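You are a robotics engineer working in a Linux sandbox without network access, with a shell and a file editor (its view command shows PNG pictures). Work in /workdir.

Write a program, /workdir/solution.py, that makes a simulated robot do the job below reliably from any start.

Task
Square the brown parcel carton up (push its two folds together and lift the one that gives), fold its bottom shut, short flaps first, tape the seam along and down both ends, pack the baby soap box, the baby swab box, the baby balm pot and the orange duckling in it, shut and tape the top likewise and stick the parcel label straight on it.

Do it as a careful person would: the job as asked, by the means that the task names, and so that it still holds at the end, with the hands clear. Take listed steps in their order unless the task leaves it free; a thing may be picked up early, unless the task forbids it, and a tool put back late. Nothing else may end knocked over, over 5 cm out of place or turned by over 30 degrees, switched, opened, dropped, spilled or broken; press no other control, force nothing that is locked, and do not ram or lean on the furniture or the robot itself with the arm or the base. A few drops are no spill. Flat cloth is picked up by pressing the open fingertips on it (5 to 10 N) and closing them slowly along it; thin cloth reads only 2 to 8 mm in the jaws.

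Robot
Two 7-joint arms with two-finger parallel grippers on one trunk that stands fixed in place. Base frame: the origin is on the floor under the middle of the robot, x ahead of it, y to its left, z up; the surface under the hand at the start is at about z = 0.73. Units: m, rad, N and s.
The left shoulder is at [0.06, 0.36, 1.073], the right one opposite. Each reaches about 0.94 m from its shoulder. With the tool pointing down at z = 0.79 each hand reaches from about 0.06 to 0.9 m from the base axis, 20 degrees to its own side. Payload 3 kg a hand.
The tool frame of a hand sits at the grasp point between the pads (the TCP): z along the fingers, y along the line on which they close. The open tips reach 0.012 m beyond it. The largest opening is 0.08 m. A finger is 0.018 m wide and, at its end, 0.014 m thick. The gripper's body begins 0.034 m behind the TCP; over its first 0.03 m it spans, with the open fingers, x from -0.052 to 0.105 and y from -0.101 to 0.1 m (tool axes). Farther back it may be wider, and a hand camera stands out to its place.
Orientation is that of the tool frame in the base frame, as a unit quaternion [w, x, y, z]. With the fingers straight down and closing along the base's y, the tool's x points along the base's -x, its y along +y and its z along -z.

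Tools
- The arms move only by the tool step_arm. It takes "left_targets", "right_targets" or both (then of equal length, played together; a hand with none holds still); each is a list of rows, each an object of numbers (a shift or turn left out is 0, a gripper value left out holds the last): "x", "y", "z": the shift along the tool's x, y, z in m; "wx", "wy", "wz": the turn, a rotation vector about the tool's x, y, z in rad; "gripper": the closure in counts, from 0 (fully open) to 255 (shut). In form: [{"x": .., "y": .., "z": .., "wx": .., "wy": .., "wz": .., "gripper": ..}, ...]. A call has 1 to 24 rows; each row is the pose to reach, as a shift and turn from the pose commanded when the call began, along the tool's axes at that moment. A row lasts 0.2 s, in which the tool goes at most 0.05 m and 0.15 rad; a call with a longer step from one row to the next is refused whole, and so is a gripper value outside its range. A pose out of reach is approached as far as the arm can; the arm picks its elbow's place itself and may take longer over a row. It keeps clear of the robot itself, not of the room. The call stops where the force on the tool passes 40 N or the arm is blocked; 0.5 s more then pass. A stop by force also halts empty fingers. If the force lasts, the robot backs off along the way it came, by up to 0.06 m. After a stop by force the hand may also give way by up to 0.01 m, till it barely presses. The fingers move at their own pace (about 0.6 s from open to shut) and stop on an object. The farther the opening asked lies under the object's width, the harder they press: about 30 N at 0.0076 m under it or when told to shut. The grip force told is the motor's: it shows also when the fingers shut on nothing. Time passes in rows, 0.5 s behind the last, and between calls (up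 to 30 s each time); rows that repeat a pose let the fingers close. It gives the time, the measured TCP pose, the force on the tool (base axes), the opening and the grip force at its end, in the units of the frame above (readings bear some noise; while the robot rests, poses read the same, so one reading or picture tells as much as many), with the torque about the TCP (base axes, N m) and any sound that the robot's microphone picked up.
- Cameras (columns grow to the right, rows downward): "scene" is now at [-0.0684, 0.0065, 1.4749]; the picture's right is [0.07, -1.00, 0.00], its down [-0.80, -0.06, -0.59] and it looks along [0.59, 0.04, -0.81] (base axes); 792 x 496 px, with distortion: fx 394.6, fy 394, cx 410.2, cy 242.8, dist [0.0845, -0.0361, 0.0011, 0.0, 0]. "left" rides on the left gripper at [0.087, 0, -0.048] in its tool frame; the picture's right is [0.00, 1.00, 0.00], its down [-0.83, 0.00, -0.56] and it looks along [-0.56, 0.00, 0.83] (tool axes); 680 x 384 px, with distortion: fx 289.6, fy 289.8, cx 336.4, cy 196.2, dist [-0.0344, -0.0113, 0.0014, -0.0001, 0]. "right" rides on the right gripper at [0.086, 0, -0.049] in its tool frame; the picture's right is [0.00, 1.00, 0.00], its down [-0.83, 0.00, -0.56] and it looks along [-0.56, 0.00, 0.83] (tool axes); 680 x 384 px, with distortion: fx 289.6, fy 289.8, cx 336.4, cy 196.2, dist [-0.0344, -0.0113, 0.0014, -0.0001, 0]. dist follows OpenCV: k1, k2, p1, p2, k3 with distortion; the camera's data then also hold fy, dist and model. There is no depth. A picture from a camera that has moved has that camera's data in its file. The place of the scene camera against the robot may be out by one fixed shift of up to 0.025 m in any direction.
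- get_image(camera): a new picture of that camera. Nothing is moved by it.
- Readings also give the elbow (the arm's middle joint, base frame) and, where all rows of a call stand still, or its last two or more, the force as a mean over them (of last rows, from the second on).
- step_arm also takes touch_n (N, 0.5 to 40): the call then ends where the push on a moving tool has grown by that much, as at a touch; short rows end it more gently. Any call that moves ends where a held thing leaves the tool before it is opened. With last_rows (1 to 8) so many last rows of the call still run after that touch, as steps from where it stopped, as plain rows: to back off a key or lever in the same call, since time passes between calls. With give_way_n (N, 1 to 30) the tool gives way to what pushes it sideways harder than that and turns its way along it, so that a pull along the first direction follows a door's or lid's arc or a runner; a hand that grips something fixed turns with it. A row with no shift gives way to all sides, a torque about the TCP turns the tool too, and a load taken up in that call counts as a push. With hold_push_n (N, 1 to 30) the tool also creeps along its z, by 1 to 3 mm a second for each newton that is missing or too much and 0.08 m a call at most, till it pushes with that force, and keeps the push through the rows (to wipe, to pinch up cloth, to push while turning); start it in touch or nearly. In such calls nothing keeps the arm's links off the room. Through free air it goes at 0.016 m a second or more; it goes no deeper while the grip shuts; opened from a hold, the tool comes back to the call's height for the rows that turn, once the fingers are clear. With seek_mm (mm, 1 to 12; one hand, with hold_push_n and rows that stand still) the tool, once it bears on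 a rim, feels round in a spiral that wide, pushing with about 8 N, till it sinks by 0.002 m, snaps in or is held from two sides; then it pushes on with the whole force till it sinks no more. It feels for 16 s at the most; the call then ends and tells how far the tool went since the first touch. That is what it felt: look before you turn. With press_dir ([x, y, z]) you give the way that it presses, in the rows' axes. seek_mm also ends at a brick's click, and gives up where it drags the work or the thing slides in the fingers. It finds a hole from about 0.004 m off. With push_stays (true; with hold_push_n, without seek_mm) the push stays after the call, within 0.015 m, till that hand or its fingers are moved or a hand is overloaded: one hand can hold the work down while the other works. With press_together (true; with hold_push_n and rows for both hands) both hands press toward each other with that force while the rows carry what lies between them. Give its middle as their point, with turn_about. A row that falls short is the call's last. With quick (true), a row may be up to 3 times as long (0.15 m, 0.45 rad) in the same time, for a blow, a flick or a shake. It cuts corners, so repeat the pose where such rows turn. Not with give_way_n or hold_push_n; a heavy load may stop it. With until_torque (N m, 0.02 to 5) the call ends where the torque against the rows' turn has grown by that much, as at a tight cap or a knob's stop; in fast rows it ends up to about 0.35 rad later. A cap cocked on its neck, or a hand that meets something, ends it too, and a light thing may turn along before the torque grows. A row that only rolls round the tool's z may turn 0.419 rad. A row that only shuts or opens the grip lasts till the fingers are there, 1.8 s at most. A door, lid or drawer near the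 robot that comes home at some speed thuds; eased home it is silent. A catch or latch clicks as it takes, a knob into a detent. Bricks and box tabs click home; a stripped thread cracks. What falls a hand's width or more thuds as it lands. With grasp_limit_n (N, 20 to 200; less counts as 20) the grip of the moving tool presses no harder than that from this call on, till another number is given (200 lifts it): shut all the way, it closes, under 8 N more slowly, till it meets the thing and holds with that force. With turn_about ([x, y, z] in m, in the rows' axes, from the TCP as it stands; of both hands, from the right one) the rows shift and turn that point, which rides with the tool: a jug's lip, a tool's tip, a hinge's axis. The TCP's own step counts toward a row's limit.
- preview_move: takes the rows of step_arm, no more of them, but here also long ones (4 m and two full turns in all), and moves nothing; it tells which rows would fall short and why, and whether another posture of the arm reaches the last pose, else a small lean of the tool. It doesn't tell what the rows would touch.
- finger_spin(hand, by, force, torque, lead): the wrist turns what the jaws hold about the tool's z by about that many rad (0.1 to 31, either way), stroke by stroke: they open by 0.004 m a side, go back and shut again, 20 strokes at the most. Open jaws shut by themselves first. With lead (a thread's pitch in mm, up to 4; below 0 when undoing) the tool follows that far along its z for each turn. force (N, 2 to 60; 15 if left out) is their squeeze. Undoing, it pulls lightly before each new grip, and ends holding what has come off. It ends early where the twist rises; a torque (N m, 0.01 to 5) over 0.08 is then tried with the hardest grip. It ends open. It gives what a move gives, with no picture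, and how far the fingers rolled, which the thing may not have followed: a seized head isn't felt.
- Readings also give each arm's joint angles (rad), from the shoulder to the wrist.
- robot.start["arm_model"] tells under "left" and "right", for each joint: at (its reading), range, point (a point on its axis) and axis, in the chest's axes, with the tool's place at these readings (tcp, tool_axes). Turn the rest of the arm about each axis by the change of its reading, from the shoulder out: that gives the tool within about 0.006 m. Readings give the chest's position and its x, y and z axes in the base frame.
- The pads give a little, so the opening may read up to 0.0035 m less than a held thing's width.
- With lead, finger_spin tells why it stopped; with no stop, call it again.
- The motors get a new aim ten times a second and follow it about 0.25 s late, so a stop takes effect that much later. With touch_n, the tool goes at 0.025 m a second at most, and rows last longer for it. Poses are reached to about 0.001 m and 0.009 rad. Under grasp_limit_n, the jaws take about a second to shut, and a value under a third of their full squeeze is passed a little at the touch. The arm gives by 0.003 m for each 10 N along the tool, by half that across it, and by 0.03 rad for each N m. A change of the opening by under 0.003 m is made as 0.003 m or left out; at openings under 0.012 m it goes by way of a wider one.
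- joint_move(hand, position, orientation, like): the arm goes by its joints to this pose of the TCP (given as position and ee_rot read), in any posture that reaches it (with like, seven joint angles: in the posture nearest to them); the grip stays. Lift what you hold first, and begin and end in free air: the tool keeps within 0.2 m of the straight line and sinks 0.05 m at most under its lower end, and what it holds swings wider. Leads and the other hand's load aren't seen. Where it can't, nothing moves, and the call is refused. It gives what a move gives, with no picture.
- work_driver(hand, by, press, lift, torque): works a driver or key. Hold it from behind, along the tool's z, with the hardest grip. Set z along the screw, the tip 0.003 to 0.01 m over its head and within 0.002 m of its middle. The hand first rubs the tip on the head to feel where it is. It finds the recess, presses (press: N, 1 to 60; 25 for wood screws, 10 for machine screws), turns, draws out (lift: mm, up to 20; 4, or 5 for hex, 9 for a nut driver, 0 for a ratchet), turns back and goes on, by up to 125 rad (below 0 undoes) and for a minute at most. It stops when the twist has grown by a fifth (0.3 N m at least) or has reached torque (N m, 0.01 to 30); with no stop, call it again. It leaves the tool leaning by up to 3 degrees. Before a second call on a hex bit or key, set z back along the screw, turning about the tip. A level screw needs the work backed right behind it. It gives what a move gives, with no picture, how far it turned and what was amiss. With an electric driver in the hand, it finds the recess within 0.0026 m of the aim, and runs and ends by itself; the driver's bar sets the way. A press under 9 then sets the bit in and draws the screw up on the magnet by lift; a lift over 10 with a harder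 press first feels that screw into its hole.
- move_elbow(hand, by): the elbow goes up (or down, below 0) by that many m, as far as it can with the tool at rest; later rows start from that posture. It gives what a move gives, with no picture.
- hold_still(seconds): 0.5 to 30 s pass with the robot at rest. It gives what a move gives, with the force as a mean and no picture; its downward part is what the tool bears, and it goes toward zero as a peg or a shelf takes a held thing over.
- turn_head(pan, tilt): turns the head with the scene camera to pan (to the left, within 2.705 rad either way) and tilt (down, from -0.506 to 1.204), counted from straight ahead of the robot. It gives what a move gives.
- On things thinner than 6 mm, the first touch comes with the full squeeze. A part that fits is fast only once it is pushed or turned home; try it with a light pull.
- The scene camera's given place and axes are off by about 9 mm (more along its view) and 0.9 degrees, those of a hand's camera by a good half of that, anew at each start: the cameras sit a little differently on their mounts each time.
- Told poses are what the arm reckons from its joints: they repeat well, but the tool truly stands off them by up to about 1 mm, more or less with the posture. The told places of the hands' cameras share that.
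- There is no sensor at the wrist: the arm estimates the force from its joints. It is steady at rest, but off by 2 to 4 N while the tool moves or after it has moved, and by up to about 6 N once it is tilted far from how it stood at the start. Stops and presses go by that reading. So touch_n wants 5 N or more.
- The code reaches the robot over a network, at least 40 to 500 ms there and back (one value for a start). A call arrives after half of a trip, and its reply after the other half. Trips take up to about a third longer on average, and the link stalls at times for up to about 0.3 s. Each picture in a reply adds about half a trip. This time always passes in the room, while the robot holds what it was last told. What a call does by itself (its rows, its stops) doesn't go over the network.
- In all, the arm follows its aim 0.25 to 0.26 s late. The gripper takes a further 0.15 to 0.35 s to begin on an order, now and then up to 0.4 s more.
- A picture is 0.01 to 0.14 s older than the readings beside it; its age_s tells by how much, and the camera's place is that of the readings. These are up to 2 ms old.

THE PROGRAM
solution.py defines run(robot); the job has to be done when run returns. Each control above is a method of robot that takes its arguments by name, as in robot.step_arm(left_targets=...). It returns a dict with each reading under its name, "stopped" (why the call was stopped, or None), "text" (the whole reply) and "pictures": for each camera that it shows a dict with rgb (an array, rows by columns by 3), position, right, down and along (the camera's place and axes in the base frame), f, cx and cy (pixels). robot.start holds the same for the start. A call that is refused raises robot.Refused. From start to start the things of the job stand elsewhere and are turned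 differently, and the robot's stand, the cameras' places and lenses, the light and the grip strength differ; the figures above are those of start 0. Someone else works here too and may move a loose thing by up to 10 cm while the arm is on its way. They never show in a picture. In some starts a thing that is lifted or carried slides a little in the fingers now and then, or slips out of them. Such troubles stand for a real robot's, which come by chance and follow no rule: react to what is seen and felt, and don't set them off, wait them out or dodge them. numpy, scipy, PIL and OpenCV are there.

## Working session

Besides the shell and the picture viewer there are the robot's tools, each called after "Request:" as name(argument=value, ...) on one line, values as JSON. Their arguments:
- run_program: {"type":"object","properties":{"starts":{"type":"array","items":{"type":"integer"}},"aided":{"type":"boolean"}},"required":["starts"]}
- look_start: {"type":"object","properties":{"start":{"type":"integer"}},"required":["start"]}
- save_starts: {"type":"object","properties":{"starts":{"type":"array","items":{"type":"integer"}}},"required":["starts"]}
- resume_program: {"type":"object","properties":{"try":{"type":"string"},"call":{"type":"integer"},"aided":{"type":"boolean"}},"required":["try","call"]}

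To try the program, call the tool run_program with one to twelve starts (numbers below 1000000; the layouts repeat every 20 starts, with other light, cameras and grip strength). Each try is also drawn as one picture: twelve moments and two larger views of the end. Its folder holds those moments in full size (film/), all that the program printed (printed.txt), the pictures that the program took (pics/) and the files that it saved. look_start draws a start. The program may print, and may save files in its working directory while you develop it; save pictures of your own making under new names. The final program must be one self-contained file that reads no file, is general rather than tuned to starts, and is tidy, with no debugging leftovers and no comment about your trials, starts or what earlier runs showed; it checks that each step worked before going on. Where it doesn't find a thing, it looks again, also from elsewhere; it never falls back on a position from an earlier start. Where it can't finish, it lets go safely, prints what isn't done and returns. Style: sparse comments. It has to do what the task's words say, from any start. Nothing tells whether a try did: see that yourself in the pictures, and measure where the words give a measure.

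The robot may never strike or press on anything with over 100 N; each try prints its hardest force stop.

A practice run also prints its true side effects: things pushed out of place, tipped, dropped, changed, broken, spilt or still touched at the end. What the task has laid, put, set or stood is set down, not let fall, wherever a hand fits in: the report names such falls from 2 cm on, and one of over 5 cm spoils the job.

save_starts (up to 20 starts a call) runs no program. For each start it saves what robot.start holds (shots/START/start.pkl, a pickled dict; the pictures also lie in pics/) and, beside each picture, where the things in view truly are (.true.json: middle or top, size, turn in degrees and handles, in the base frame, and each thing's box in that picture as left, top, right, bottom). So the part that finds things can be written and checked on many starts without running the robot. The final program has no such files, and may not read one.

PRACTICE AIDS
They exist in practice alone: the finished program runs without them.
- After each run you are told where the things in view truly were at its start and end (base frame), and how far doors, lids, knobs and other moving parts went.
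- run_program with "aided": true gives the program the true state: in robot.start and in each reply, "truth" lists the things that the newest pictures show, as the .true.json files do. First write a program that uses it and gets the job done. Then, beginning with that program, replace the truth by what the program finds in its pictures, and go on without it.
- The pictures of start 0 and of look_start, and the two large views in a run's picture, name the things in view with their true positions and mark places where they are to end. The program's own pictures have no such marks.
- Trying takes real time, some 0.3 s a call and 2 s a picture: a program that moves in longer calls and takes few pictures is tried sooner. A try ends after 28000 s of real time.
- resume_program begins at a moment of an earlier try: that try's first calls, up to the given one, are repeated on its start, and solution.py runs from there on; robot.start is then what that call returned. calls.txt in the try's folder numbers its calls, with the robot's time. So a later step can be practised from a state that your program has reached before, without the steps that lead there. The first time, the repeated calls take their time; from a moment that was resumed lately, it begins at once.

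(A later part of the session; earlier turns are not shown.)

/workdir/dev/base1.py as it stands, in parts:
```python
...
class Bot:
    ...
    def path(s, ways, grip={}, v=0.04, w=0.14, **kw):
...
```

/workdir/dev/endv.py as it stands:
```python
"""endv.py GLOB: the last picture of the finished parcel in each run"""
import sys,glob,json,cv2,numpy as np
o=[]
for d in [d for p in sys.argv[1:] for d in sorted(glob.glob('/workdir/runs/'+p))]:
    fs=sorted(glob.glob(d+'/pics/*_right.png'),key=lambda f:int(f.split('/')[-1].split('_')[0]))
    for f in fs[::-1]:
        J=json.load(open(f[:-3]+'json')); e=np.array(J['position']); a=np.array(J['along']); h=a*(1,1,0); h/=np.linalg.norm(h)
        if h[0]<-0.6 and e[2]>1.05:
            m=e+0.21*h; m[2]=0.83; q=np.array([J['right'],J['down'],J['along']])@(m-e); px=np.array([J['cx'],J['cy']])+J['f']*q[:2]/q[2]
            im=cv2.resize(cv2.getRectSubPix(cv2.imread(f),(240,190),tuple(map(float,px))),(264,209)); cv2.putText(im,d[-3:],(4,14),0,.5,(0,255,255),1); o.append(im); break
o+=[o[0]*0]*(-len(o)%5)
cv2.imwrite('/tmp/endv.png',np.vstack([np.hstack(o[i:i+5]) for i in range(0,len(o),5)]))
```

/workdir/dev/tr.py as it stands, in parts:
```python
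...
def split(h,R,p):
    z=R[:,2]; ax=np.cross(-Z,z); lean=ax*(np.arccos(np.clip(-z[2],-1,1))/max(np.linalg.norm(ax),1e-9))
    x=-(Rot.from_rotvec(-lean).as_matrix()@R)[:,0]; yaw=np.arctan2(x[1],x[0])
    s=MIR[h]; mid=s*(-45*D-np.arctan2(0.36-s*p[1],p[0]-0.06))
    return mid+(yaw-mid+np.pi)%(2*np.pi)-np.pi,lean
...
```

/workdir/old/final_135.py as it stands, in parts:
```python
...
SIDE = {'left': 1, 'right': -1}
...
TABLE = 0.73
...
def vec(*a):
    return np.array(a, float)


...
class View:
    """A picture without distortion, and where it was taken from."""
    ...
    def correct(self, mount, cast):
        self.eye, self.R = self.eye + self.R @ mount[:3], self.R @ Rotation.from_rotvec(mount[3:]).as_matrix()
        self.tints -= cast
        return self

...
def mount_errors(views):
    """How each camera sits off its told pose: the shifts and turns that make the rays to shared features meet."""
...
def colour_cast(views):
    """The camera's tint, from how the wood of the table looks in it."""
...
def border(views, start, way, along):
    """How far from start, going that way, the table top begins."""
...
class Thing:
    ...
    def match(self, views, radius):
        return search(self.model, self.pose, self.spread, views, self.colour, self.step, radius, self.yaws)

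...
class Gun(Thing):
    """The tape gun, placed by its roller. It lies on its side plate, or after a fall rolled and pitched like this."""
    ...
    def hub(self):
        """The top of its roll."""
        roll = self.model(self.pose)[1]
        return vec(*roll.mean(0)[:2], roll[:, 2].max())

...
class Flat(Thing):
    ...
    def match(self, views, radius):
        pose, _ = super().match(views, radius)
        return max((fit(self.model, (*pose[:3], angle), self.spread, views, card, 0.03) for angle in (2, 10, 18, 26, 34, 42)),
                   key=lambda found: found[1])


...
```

```bash
cd /workdir && python3 dev/mont.py /tmp/m.png 2 1.0 runs/136_start269/film/08_489s.png runs/136_start269/film/11_994s.png runs/136_start269/pics/282_right.png runs/136_start269/pics/284_right.png runs/136_start269/pics/287_right.png runs/136_start269/pics/291_right.png; sed -n 235,552p src/b_see.py
```

```text
        if not gaps:
            return guess, 0.0
        slopes, gaps, weights = np.vstack(slopes), np.concatenate(gaps), np.concatenate(weights)
        dx = np.zeros(len(x))
        for width in (1, 0.5, 0.3, 0.3):
            w = 4 * weights / (1 + ((gaps - slopes @ dx) / width) ** 2) ** 2
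            dx = np.linalg.solve(slopes.T * w @ slopes + np.eye(len(x)), slopes.T @ (w * gaps) - x)
        x += dx
    return guess + x[:-1] * spread, np.concatenate(agree).mean()


def search(model, guess, spread, views, colour, step, radius, yaws):
    """Try the model all over a square round the guess and refine the best few places."""
    grid = np.arange(-radius, radius + step / 2, step)
    shifts = block(grid, grid, (0,))
    poses, scores = [], []
    for yaw in (guess[2], *yaws):
        pose = vec(*guess[:2], yaw, *guess[3:])
        parts, score = model(pose), 0
        for view in views:
            mix, normals = view.outline(parts, 30)
            points = mix @ np.vstack(parts)
            across = normals @ view.R[:, :2].T * step
            blur = round(0.5 * step * view.K[0, 0] / max(view.eye[2] - points[:, 2].mean(), 0.1) + 0.5)
            for side in (-1, 1):
                score -= side * view.sample(colour, view.project(shifts[:, None] + points + side * across), blur).sum(1)
        poses.append(pose + np.pad(shifts[:, :2], ((0, 0), (0, len(pose) - 2))))
        scores.append(score + np.zeros(len(shifts)))
    poses, scores, fits = np.vstack(poses), np.concatenate(scores), []
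    for _ in range(3):
        pose = poses[np.argmax(scores)]
        fits.append(fit(model, pose, spread, views, colour, 2 * step))
        scores[(np.linalg.norm(poses[:, :2] - pose[:2], axis=1) < 2.5 * step) & (abs(poses[:, 2] - pose[2]) < 15)] = -np.inf
    return max(fits, key=lambda found: found[1])


def mount_errors(views):
    """How each camera sits off its told pose: the shifts and turns that make the rays to shared features meet."""
    sift, features = cv2.SIFT_create(contrastThreshold=0.012), []
    for view in views:
        points, marks = sift.detectAndCompute(cv2.cvtColor(view.rgb, cv2.COLOR_RGB2GRAY), None)
        features.append((view.rays(np.array([p.pt for p in points]) - 0.25), np.sqrt(marks / marks.sum(1)[:, None]),
                         np.array([p.size for p in points])))
    pairs = []
    for (i, one), (j, two) in itertools.combinations(enumerate(views), 2):
        if np.linalg.norm(one.eye - two.eye) < 0.03:
            continue
        (rays1, marks1, sizes1), (rays2, marks2, sizes2) = features[i], features[j]
        planes = np.cross(two.eye - one.eye, rays1 @ one.R.T)
        astray = abs(planes @ two.R @ rays2.T) > 0.05 * np.linalg.norm(planes, axis=1)[:, None]
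        unlike = np.sqrt(np.maximum(2 - 2 * marks1 @ marks2.T, 0)) + 2 * astray
        best, (first, second) = unlike.argmin(1), np.partition(unlike, 1)[:, :2].T
        for k in np.nonzero((first < 0.75 * second) & (first < 0.45) & (unlike.argmin(0)[best] == np.arange(len(best))))[0]:
            pairs.append((i, j, rays1[k], rays2[best[k]], max(sizes1[k], sizes2[best[k]])))
    scales = np.repeat((0.004, 0.007), 3)
    cameras = [list(SIDE).index(view.camera) for view in views]
    eyes, Rs = np.array([view.eye for view in views]), np.array([view.R for view in views])

    def meet(x, i, j, rays1, rays2):
        errors = (x.reshape(2, 6) * scales)[cameras]
        eye, R = eyes + np.einsum('nij,nj->ni', Rs, errors[:, :3]), Rs @ Rotation.from_rotvec(errors[:, 3:]).as_matrix()
        a, b, base = np.einsum('nij,nj->ni', R[i], rays1), np.einsum('nij,nj->ni', R[j], rays2), eye[j] - eye[i]
        normal = np.cross(a, b)
        sine = np.linalg.norm(normal, axis=1) + 1e-9
        far1, far2 = (np.sum(np.cross(base, ray) * normal, 1) / sine ** 2 for ray in (b, a))
        return np.sum(base * normal, 1) / sine, far1, far2, eye[i] + a * far1[:, None], sine

    *matches, sizes = map(np.array, zip(*pairs))
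    x = np.zeros(12)
    _, far1, far2, points, sine = meet(x, *matches)
    keep = (far1 > 0.15) & (far2 > 0.15) & (abs(points[:, 2] - TABLE - 0.135) < 0.165) & (points[:, 0] < 1.05) & (sine > 0.1)
    noise = np.hypot(far1, far2) * (0.25 + 0.06 * sizes) / 290
    matches, noise = [m[keep] for m in matches], noise[keep]
    for width in np.geomspace(8, 1.2, 15):
        doubt = noise * np.hypot(1, meet(x, *matches)[0] / noise / width)
        x = least_squares(lambda x: np.r_[meet(x, *matches)[0] / doubt, x], x).x
    return dict(zip(SIDE, x.reshape(2, 6) * scales))


def colour_cast(views):
    """The camera's tint, from how the wood of the table looks in it."""
    points = block(np.arange(0.25, 0.8, 0.01), np.arange(-0.8, 0.5, 0.01), (TABLE,))
    tints = []
    for view in views:
        pixels = view.project(points)
        u, v = np.int32(pixels[view.sees(pixels)]).T
        tints.append(cv2.blur(view.tints, (5, 5))[v, u])
    a, b = np.vstack(tints).T
    warm = (abs(a + b - 0.55) < 0.25) & (abs(a - b) < 0.2)
    table = warm & (a - b > np.percentile((a - b)[warm], 65) - 0.04)
    return vec(np.median(a[table]) - 0.245, np.median(b[table]) - 0.26)


def border(views, start, way, along):
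    """How far from start, going that way, the table top begins."""
    steps = np.arange(0, 0.45, 0.002)
    points = start + steps[:, None, None] * way + np.linspace(-1, 1, 21)[:, None] * along
    total = np.zeros(len(steps))
    for view in views:
        pixels = view.project(points)
        total += (view.sample(wood, pixels) * (pixels[..., 1] < 280)).sum(1)
    return steps[np.argmin(np.cumsum(total))]


class Thing:
    """What a thing looks like, how to look at it (yaw, offset, height), and its pose as last seen."""
    least_share = FOUND

    def __init__(self, name, hand, model, colour, pose, spread, step, yaws, vantages):
        self.name, self.hand, self.model, self.colour = name, hand, model, colour
        self.pose, self.spread, self.step, self.yaws, self.vantages = vec(*pose), vec(*spread), step, yaws, vantages
        self.views, self.seen_at = [], None

    @property
    def place(self):
        return vec(self.pose[0], self.pose[1], 0)

    @property
    def yaw(self):
        return self.pose[2]

    def middle(self):
        points = np.vstack(self.model(self.pose))
        return (points.min(0) + points.max(0)) / 2

    def match(self, views, radius):
        return search(self.model, self.pose, self.spread, views, self.colour, self.step, radius, self.yaws)

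    def shows(self, colour, points):
        """The share of the points that have the colour, in the one of its last views that shows them best."""
        return max(view.share(colour, points) for view in self.views)


class Gift(Thing):
    """It stands on the board, or beside it on the table."""

    def __init__(self, name, parts, colour, yaws, **packing):
        super().__init__(name, 'left', lambda pose: [part + self.foot(pose) * Z for part in placed(pose, parts)], colour,
                         (0.5, 0.15, 0), (0.02, 0.02, 30), 0.008, yaws, [(-45, 0.02, 0.3)])
        self.parts, self.packing = parts, packing
        self.length, self.width, self.height = abs(np.vstack(parts)).max(0)
        self.board, self.lifted, self.rounding, self.roll, self.spare, self.blocked = None, False, 0, 90, {}, []
        self.__dict__.update(packing)

    def toppled(self):
        """The same gift, fallen over sideways or back onto its feet."""
        parts = [part @ rot(X, self.roll).T for part in self.parts]
        low, high = np.vstack(parts).min(0), np.vstack(parts).max(0)
        widths = {turn: np.ptp(np.vstack(parts) @ rot(Z, turn) @ Y) for turn in range(0, 180, 15)}
        holds = {0: widths[0]} if 0 in self.holds else self.holds
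        spare = {turn: width for turn, width in widths.items() if width < 0.07}
        return Gift(self.name, [part - (0, (low[1] + high[1]) / 2, low[2]) for part in parts], self.colour, range(0, 360, 30),
                    **dict(self.packing, holds=holds, spare=spare, rounding=0, roll=-self.roll, board=self.board,
                           lifted=True, pose=self.pose.copy()))

    def foot(self, pose):
        return BOARD if self.board is None or clearance(vec(*pose[:2], TABLE)[None], [self.board]) < 0 else 0.0

    def column(self):
        return self.place, self.yaw, self.length, self.width, TABLE + self.foot(self.pose) + self.height, self.rounding


class Gun(Thing):
    """The tape gun, placed by its roller. It lies on its side plate, or after a fall rolled and pitched like this."""

    def __init__(self, pose, roll=0, pitch=0):
        handle = block((-0.293, -0.164), (0.0235, 0.0425), (0.0145, 0.0435))
        parts = handle, drum(-0.105, 0.06, 0.0357, (0.056, 0.0561))
        if roll:
            parts = [part @ (rot(Y, -pitch) @ rot(X, roll)).T for part in (handle, drum(-0.105, 0.06, 0.052, (0.004, 0.055)))]
            parts = [part + (*(handle - parts[0]).mean(0)[:2], -np.vstack(parts)[:, 2].min()) for part in parts]
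        super().__init__('tape gun', 'right', rigid(*parts), blue_or_brown if roll else blue, pose, (0.03, 0.03, 10), 0.012,
                         range(-180, 180, 10), [(0, 0.02, 0.4), (150, 0.06, 0.4)] if roll else [(0, 0.02, 0.3)])
        self.pose, self.roll, self.pitch, self.least_share = pose, roll, pitch, 0.38 if roll else FOUND

    def point(self, x):
        """On the middle line of its handle, if it lies flat."""
        return placed(self.pose, [vec(x, 0.033, 0.029)])[0]

    def hub(self):
        """The top of its roll."""
        roll = self.model(self.pose)[1]
        return vec(*roll.mean(0)[:2], roll[:, 2].max())

    def fallen(self):
        """The ways in which it comes to rest. They share its pose."""
        return [Gun(self.pose, *lie) for lie in ((180, 0), (-90, 21), (-90, -30), (90, 0))] + [self]


class Flat(Thing):
    """The carton as it lies on its side."""

    def __init__(self):
        super().__init__('carton', 'right', lying_carton, card, (0.36, -0.17, 0, 2), (0.03, 0.03, 10, 2), 0.02,
                         range(-60, 61, 10), [(90, 0.17, 0.36), (-30, 0.1, 0.38)])

    def match(self, views, radius):
        pose, _ = super().match(views, radius)
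        return max((fit(self.model, (*pose[:3], angle), self.spread, views, card, 0.03) for angle in (2, 10, 18, 26, 34, 42)),
                   key=lambda found: found[1])


class Box(Thing):
    """The squared carton, standing with its upper hinges at the given height."""

    def __init__(self, height):
        self.height = height
        super().__init__('carton', 'right', standing_carton(height), card, (0, 0, 0, 90, 0, 0, 0, 0),
                         (0.03, 0.03, 10, 3, 8, 8, 8, 8), 0.015, range(0, 180, 15),
                         [(yaw, 0.21, 0.27 + height / 2) for yaw in (135, -45)])

    @property
    def rim(self):
        return self.place + (TABLE + self.height) * Z

    @property
    def shorts(self):
        return self.pose[4:6]

    @property
    def longs(self):
        return self.pose[6:]

    def toward(self, way):
        """Its long and its short axis, each pointing that way."""
        return [axis if axis @ way >= 0 else -axis for axis in rot(Z, self.yaw).T[:2]]

    def bend(self, side):
        """The inward bend of the flap on that side."""
        return self.pose[4 + np.argmax(np.outer((side @ rot(Z, self.yaw))[:2], (-1, 1)))]

    def patch(self, xs, ys, zs):
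        """Points along its axes, from the middle of its rim."""
        return self.rim + block(xs, ys, zs) @ rot(Z, self.yaw).T

    def seam(self, above=0.0):
        return self.patch(np.linspace(-0.1, 0.1, 21), (-0.008, 0.008), (0.002 + above,))

    def match(self, views, radius):
        pose, share = super().match(views, radius)
        if abs(wrap(pose[2] - self.yaw)) > 90:
            pose = vec(*pose[:2], pose[2] + 180, *pose[[3, 5, 4, 7, 6]])

        def support(k, bend):
            parts = self.model(np.r_[pose[:k], bend, pose[k + 1:]])
            return sum(v.cover(parts, card) + 3.5 * v.edge(parts[k - 3][[2, 7]]) for v in views) - 6 * abs(bend - pose[k])

        for k in range(4, 8):
            pose[k] = max((pose[k], *range(-70, 91, 4)), key=lambda bend: support(k, bend))
        return fit(self.model, pose, self.spread, views, card, 0.012)


class Eyes:
    """Finds things by fitting their shapes to the pictures of the hands' cameras."""

    def __init__(self, arms):
        self.arms = arms
        self.errors = {}
        self.doubted = vec(0, 0, 0)

    def snap(self, camera):
        view = View(camera, self.arms.robot.get_image(camera=camera)['pictures'][camera])
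        return view.correct(*self.errors[camera]) if self.errors else view

    def look(self, hand, point, yaw, offset, height):
        """Take a picture of the point from that far back along yaw and that high."""
        R = down(yaw, 28 - np.degrees(np.arctan2(offset, height)))
        tcp = point - offset * rot(Z, yaw) @ X + height * Z - R @ vec(0.087, 0, -0.048)
        self.arms.rest('left' if hand == 'right' else 'right')
        self.arms.travel({hand: within_reach(hand, (tcp, R), 0.3)}, grip=OPEN if self.arms.opening(hand) < 0.07 else None)
        return self.snap(hand)

    def survey(self):
        """Look over the table from all sides, and learn the cameras' errors from it."""
        self.errors, views = {}, []
        self.arms.rest()
        for hand, stops in SURVEY.items():
            for x, y, yaw, tilt in stops:
                self.arms.travel({hand: (vec(x, y, CLEAR), down(yaw, tilt))})
                views.append(self.snap(hand))
            self.arms.rest(hand)
        mounts = mount_errors(views)
        self.errors = {c: (mounts[c], colour_cast([v for v in views if v.camera == c])) for c in SIDE}
        return [view.correct(*self.errors[view.camera]) for view in views]

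    def find(self, *forms):
        """Look for a thing where it was, then all over the table. Gives the one of its forms that fits best."""
        first, hand = forms[0], forms[0].hand
        if first.seen_at == self.arms.now['time_s']:
            return first
        yaw, offset, height = first.vantages[0]
        usual, other = first.vantages, [(yaw - 45 * SIDE[hand], max(offset, 0.16), height), *first.vantages[1:]]
        for wide in (False, False, True, False, False, False):
            aim = first.middle()
            if wide:
                views = [self.look(hand, vec(x, y, TABLE), yaw * SIDE[hand], 0.05, 0.47)
                         for x, y in (aim[:2], (0.62, -0.08)) for yaw in (0, -90)]
            else:
                views = [self.look(hand, aim, *vantage) for vantage in usual]
            pose, share, thing = max(((*form.match(views, 0.65 if wide else 0.12), form) for form in forms), key=lambda m: m[1])
            if share > (0.3 if wide else thing.least_share):
                thing.pose[:], thing.views, first = pose, views, thing
                if not wide and np.linalg.norm((thing.middle() - aim)[:2]) < 0.05:
                    thing.seen_at = self.arms.now['time_s']
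                    return thing
            elif not wide:
                usual, other = other, usual
        raise Setback('the %s is not to be found' % first.name)

    def confirm(self, thing, *cameras):
        """A last look from where the hands are now: the thing must still be in its place."""
        views = [self.snap(camera) for camera in cameras]
        _, here = fit(thing.model, thing.pose, 0.1 * thing.spread, views, thing.colour, 0.008)
        pose, there = Thing.match(thing, views, 0.12)
        moved = there > here + 0.1 and np.linalg.norm(pose[:2] - thing.pose[:2]) > 0.012
        if moved and np.linalg.norm(thing.place - self.doubted) > 0.005:
            self.doubted = thing.place
            raise Setback('the %s has been moved' % thing.name)
```

View /tmp/m.png

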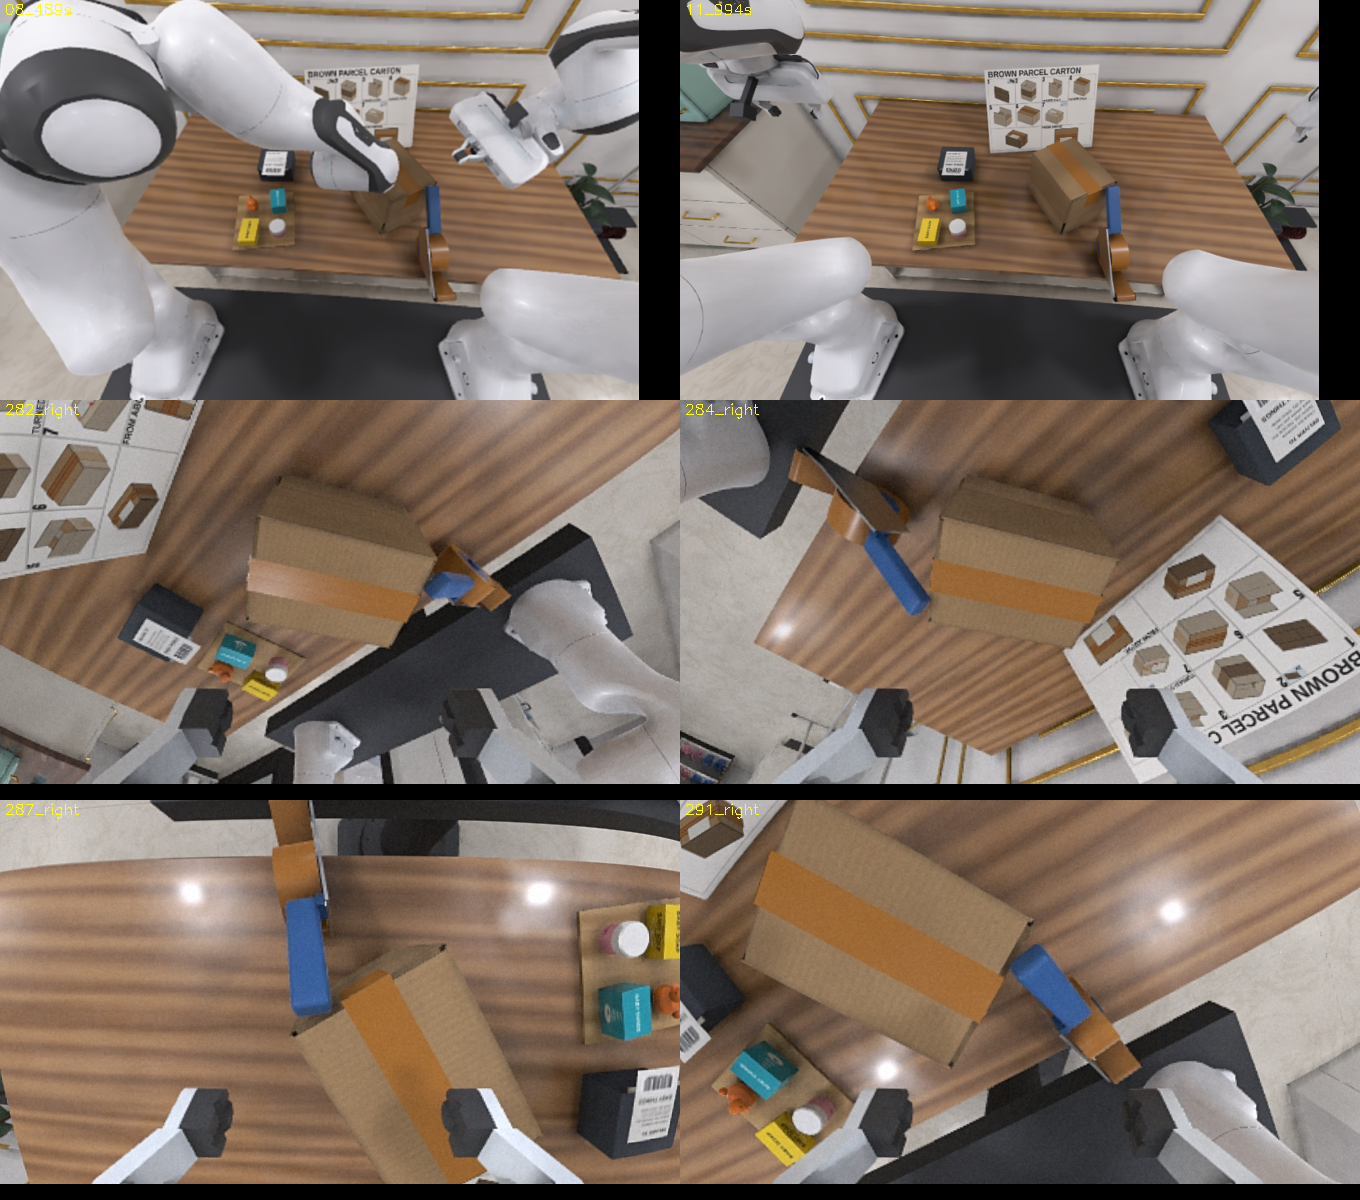

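```bash
cd /workdir && (python3 dev/fin.py 'runs/136_start26[0-8]' 'runs/135_start250'; python3 dev/endv.py 'runs/136_start26[0-8]' 'runs/135_start250') 2>&1 | tail -5; cat src/shadow.py | sed -n 60,129p; cat runs/136_start269/pics/287_right.json; cat > dev/g269.py <<'EOF'
import sys, json, glob, numpy as np
from PIL import Image
sys.path.insert(0, '/workdir')
exec(open('/workdir/old/final_135.py').read())
D = '/workdir/runs/136_start269/pics/'
def load(name):
    d = json.load(open(D + name + '.json'))
    d['rgb'] = np.array(Image.open(D + name + '.png').convert('RGB'))
    return View(name.split('_')[1], d)
sv = [load(n) for n in '006_right 008_right 011_right 013_right 015_right 018_right 022_left 024_left 026_left 029_left 031_left 034_left'.split()]
m = mount_errors(sv)
err = {c: (m[c], colour_cast([v for v in sv if v.camera == c])) for c in SIDE}
sv = [v.correct(*err[v.camera]) for v in sv]
print('edge', 0.1 + border(sv, vec(0.1, -0.15, TABLE), X, 0.35 * Y))
for names in (['287_right', '291_right'], ['293_right', '295_right'], ['297_right', '299_right', '301_right', '303_right']):
    views = [load(n).correct(*err['right']) for n in names]
    print(names, [v.eye.round(2) for v in views])
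    for lie in ((180, 0), (-90, 21), (-90, -30), (-90, -40), (-90, -50), (-90, -60), (90, 0), (90, -20), (90, -30), (90, -40), (90, -50), (90, -60)):
        g = Gun(vec(0.2, -0.25, 0), *lie)
        pose, share = g.match(views, 0.15)
        g.pose = pose
        print(lie, pose.round(3), round(share, 2), g.hub().round(3))
EOF
timeout 300 python3 dev/g269.py
```

```text
Traceback (most recent call last):
  File "/workdir/dev/endv.py", line 11, in <module>
    o+=[o[0]*0]*(-len(o)%5)
        ~^^^
IndexError: list index out of range
            def g(**k):
                S['n'] += 1
                r = f(**k); T = _truth(r); S['T'].update(T); S['fresh'].update(T)
                d = dict(n=S['n'], m=m, at=where(), T=T, t=r.get('time_s'), stopped=r.get('stopped'),
                         text=[l for l in r.get('text', '').split('\n') if l.startswith('heard') or 'leant' in l or 'reach' in l])
                if m == 'get_image':
                    p = r['pictures'][k['camera']]; d.update(cam=k['camera'], pos=[float(x) for x in p['position']], tag=S['tag'])
                    r0 = job.arms.now
                else: r0 = r
                d['tool'] = {h: [r0[h + '_position'], r0[h + '_ee_rot'], r0[h + '_joint angles'], r0[h + '_opening'], r0[h + '_wrist_force'], r0[h + '_grip_force']] for h in SIDE}
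                print(json.dumps(d), file=log, flush=True)
                if any('thud' in l or 'leant' in l for l in d['text']): say('  !', S['n'], d['at'], d['text'], loud=True)
                return r
            return g
        setattr(robot, m, w(getattr(robot, m), m))

    things = lambda: dict(flat=job.flat, inverted=job.inverted, upright=job.upright, gun=job.gun, label=job.label, **{g.name: g for g in job.gifts})

    def state():
        return dict(poses={k: t.pose.copy() for k, t in things().items()}, carton=next(k for k, t in things().items() if t is job.carton), errors=job.eyes.errors,
                    attrs={k: v for k, v in job.__dict__.items() if isinstance(v, (np.ndarray, float, bool, int, set, dict)) or k == 'board'})

    find, confirm = Eyes.find, Eyes.confirm

    def find2(self, *forms):
        n = S['n']; S['fresh'] = {}; S['tag'] = [next((k for k, t in things().items() if t is forms[0]), '?'), forms[0].pose.tolist()]
        t = find(self, *forms)
        if S['n'] > n: say('  %d find %s share %.2f' % (S['n'], _err(t, S['fresh']), fit(t.model, t.pose, t.spread * 0.01, t.views, t.colour, 0.003)[1]))
        return t

    def confirm2(self, thing, *cameras):
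        S['fresh'] = {}; S['tag'] = [next(k for k, t in things().items() if t is thing), thing.pose.tolist()]
        try: return confirm(self, thing, *cameras)
        finally: say('  %d confirm %s' % (S['n'], _err(thing, S['fresh'])))

    Eyes.find, Eyes.confirm = find2, confirm2
    job = Job(robot)
    if STATE:
        st = pickle.loads(base64.b64decode(STATE))
        for k, t in things().items(): t.pose = st['poses'][k]
        job.carton = things()[st['carton']]; job.eyes.errors = st['errors']; job.__dict__.update(st['attrs'])
        job.board = (*job.board, 0)[:6]
        for g in job.gifts: g.pose, g.board = g.pose[:3], job.board
    exec(base64.b64decode(HOOK).decode(), dict(globals(), job=job))
    let_go = job.let_go; setbacks = [0]

    def let_go2():
        say('    at', S['n'], ' '.join('%s:%d' % (f.name, f.lineno) for f in traceback.extract_tb(sys.exc_info()[2])[1:]), loud=True)
        setbacks[0] += 1
        if setbacks[0] > MAXSET: job.eyes.snap('left'); job.eyes.snap('right'); raise KeyboardInterrupt
        let_go()
    job.let_go = let_go2
    stages = job.stages()
    try:
        for k, (what, stage) in list(enumerate(stages))[FIRST:LAST + 1]:
            def step():
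                pickle.dump(state(), open('state_%d_%d.pkl' % (k, S['n']), 'wb'))
                say('== %d %s call %d t=%.0f' % (k, what, S['n'], job.arms.now['time_s']))
                S['k'] = S.get('k', 0) + 1
                if S['k'] > getattr(job, 'steps', 999): raise KeyboardInterrupt
                return stage()
            if not carry_out(job, what, step):
                print('Not done:', what, 'call', S['n']); return
            if k == 0:
                for t in things().values():
                    if not isinstance(t, Box): say('  survey', _err(t, S['T']))
                say('  plan', {k: np.round(getattr(job, k), 3).tolist() for k in 'edge spot tape_spot flip_spot gun_home gun_park'.split()})
        print('done', LAST, 'call', S['n'], 't=%.0f' % job.arms.now['time_s'])
    except KeyboardInterrupt:
        pass
{"position": [0.374, -0.2362, 1.156], "right": [0.0045, 1.0, 0.0015], "down": [0.9879, -0.0047, 0.1552], "along": [0.1552, 0.0008, -0.9879], "f": 289.6, "cx": 336.4, "cy": 196.2, "fy": 289.8, "dist": [-0.0344, -0.0113, 0.0014, -0.0001, 0], "model": "radial", "age_s": 0.027}edge 0.23600000000000002
['287_right', '291_right'] [array([ 0.37, -0.24,  1.16]), array([ 0.45, -0.26,  1.16])]
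(180, 0) [   0.321   -0.198 -149.53 ] 0.18 [ 0.414 -0.15   0.781]
(-90, 21) [ 1.38000e-01 -2.67000e-01 -1.71767e+02] 0.36 [ 0.245 -0.286  0.834]
(-90, -30) [ 1.07000e-01 -2.81000e-01 -1.68853e+02] 0.48 [ 0.246 -0.288  0.833]
(-90, -40) [ 1.40000e-01 -2.67000e-01 -1.70571e+02] 0.66 [ 0.295 -0.276  0.834]
(-90, -50) [ 1.47000e-01 -2.59000e-01 -1.72531e+02] 0.61 [ 0.32  -0.27   0.834]
(-90, -60) [ 1.02000e-01 -2.79000e-01 -1.69171e+02] 0.51 [ 0.295 -0.276  0.833]
(90, 0) [   0.187   -0.258 -172.554] 0.4 [ 0.295 -0.276  0.834]
(90, -20) [   0.188   -0.258 -172.126] 0.42 [ 0.295 -0.276  0.834]
(90, -30) [   0.183   -0.26  -171.665] 0.42 [ 0.295 -0.276  0.833]
(90, -40) [   0.175   -0.262 -171.297] 0.47 [ 0.295 -0.276  0.834]
(90, -50) [ 1.14000e-01 -2.82000e-01 -1.68477e+02] 0.51 [ 0.247 -0.288  0.834]
(90, -60) [ 1.53000e-01 -2.66000e-01 -1.70599e+02] 0.66 [ 0.3   -0.275  0.833]
['293_right', '295_right'] [array([ 0.28, -0.35,  1.16]), array([ 0.45, -0.26,  1.16])]
(180, 0) [   0.169   -0.28  -162.225] 0.2 [ 0.271 -0.254  0.781]
(-90, 21) [   0.187   -0.276 -161.248] 0.4 [ 0.295 -0.274  0.834]
(-90, -30) [ 1.30000e-01 -2.69000e-01 -1.69978e+02] 0.55 [ 0.269 -0.279  0.833]
(-90, -40) [ 1.41000e-01 -2.64000e-01 -1.71448e+02] 0.69 [ 0.295 -0.274  0.834]
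(-90, -50) [ 1.47000e-01 -2.57000e-01 -1.73033e+02] 0.67 [ 0.32  -0.27   0.834]
(-90, -60) [ 1.02000e-01 -2.66000e-01 -1.72789e+02] 0.49 [ 0.295 -0.275  0.833]
(90, 0) [   0.186   -0.276 -161.288] 0.35 [ 0.296 -0.273  0.834]
(90, -20) [   0.188   -0.271 -163.9  ] 0.34 [ 0.296 -0.274  0.834]
(90, -30) [   0.183   -0.271 -165.032] 0.39 [ 0.296 -0.274  0.833]
(90, -40) [   0.174   -0.273 -165.54 ] 0.39 [ 0.295 -0.275  0.834]
(90, -50) [ 1.1300e-01 -2.6700e-01 -1.7212e+02] 0.5 [ 0.244 -0.282  0.834]
(90, -60) [ 1.5100e-01 -2.6400e-01 -1.7112e+02] 0.58 [ 0.298 -0.274  0.833]
['297_right', '299_right', '301_right', '303_right'] [array([ 0.34, -0.24,  1.21]), array([ 0.39, -0.29,  1.21]), array([ 0.57, -0.08,  1.21]), array([ 0.62, -0.13,  1.21])]
(180, 0) [   0.347   -0.19  -150.76 ] 0.16 [ 0.441 -0.144  0.781]
(-90, 21) [   0.337   -0.176 -153.255] 0.18 [ 0.444 -0.159  0.834]
(-90, -30) [   0.323   -0.207 -153.469] 0.22 [ 0.459 -0.176  0.833]
(-90, -40) [   0.326   -0.201 -154.4  ] 0.26 [ 0.477 -0.166  0.834]
(-90, -50) [   0.312   -0.194 -157.833] 0.21 [ 0.482 -0.161  0.834]
(-90, -60) [   0.305   -0.184 -161.191] 0.17 [ 0.496 -0.155  0.833]
(90, 0) [   0.336   -0.178 -153.05 ] 0.2 [ 0.445 -0.159  0.834]
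(90, -20) [   0.315   -0.207 -151.68 ] 0.18 [ 0.421 -0.186  0.834]
(90, -30) [ 8.1000e-02 -2.8900e-01 -1.6845e+02] 0.2 [ 0.193 -0.299  0.833]
(90, -40) [ 1.10000e-01 -2.79000e-01 -1.69373e+02] 0.31 [ 0.23  -0.29   0.834]
(90, -50) [ 1.49000e-01 -2.66000e-01 -1.70892e+02] 0.39 [ 0.281 -0.278  0.834]
(90, -60) [ 1.53000e-01 -2.67000e-01 -1.70315e+02] 0.55 [ 0.3   -0.275  0.833]
```

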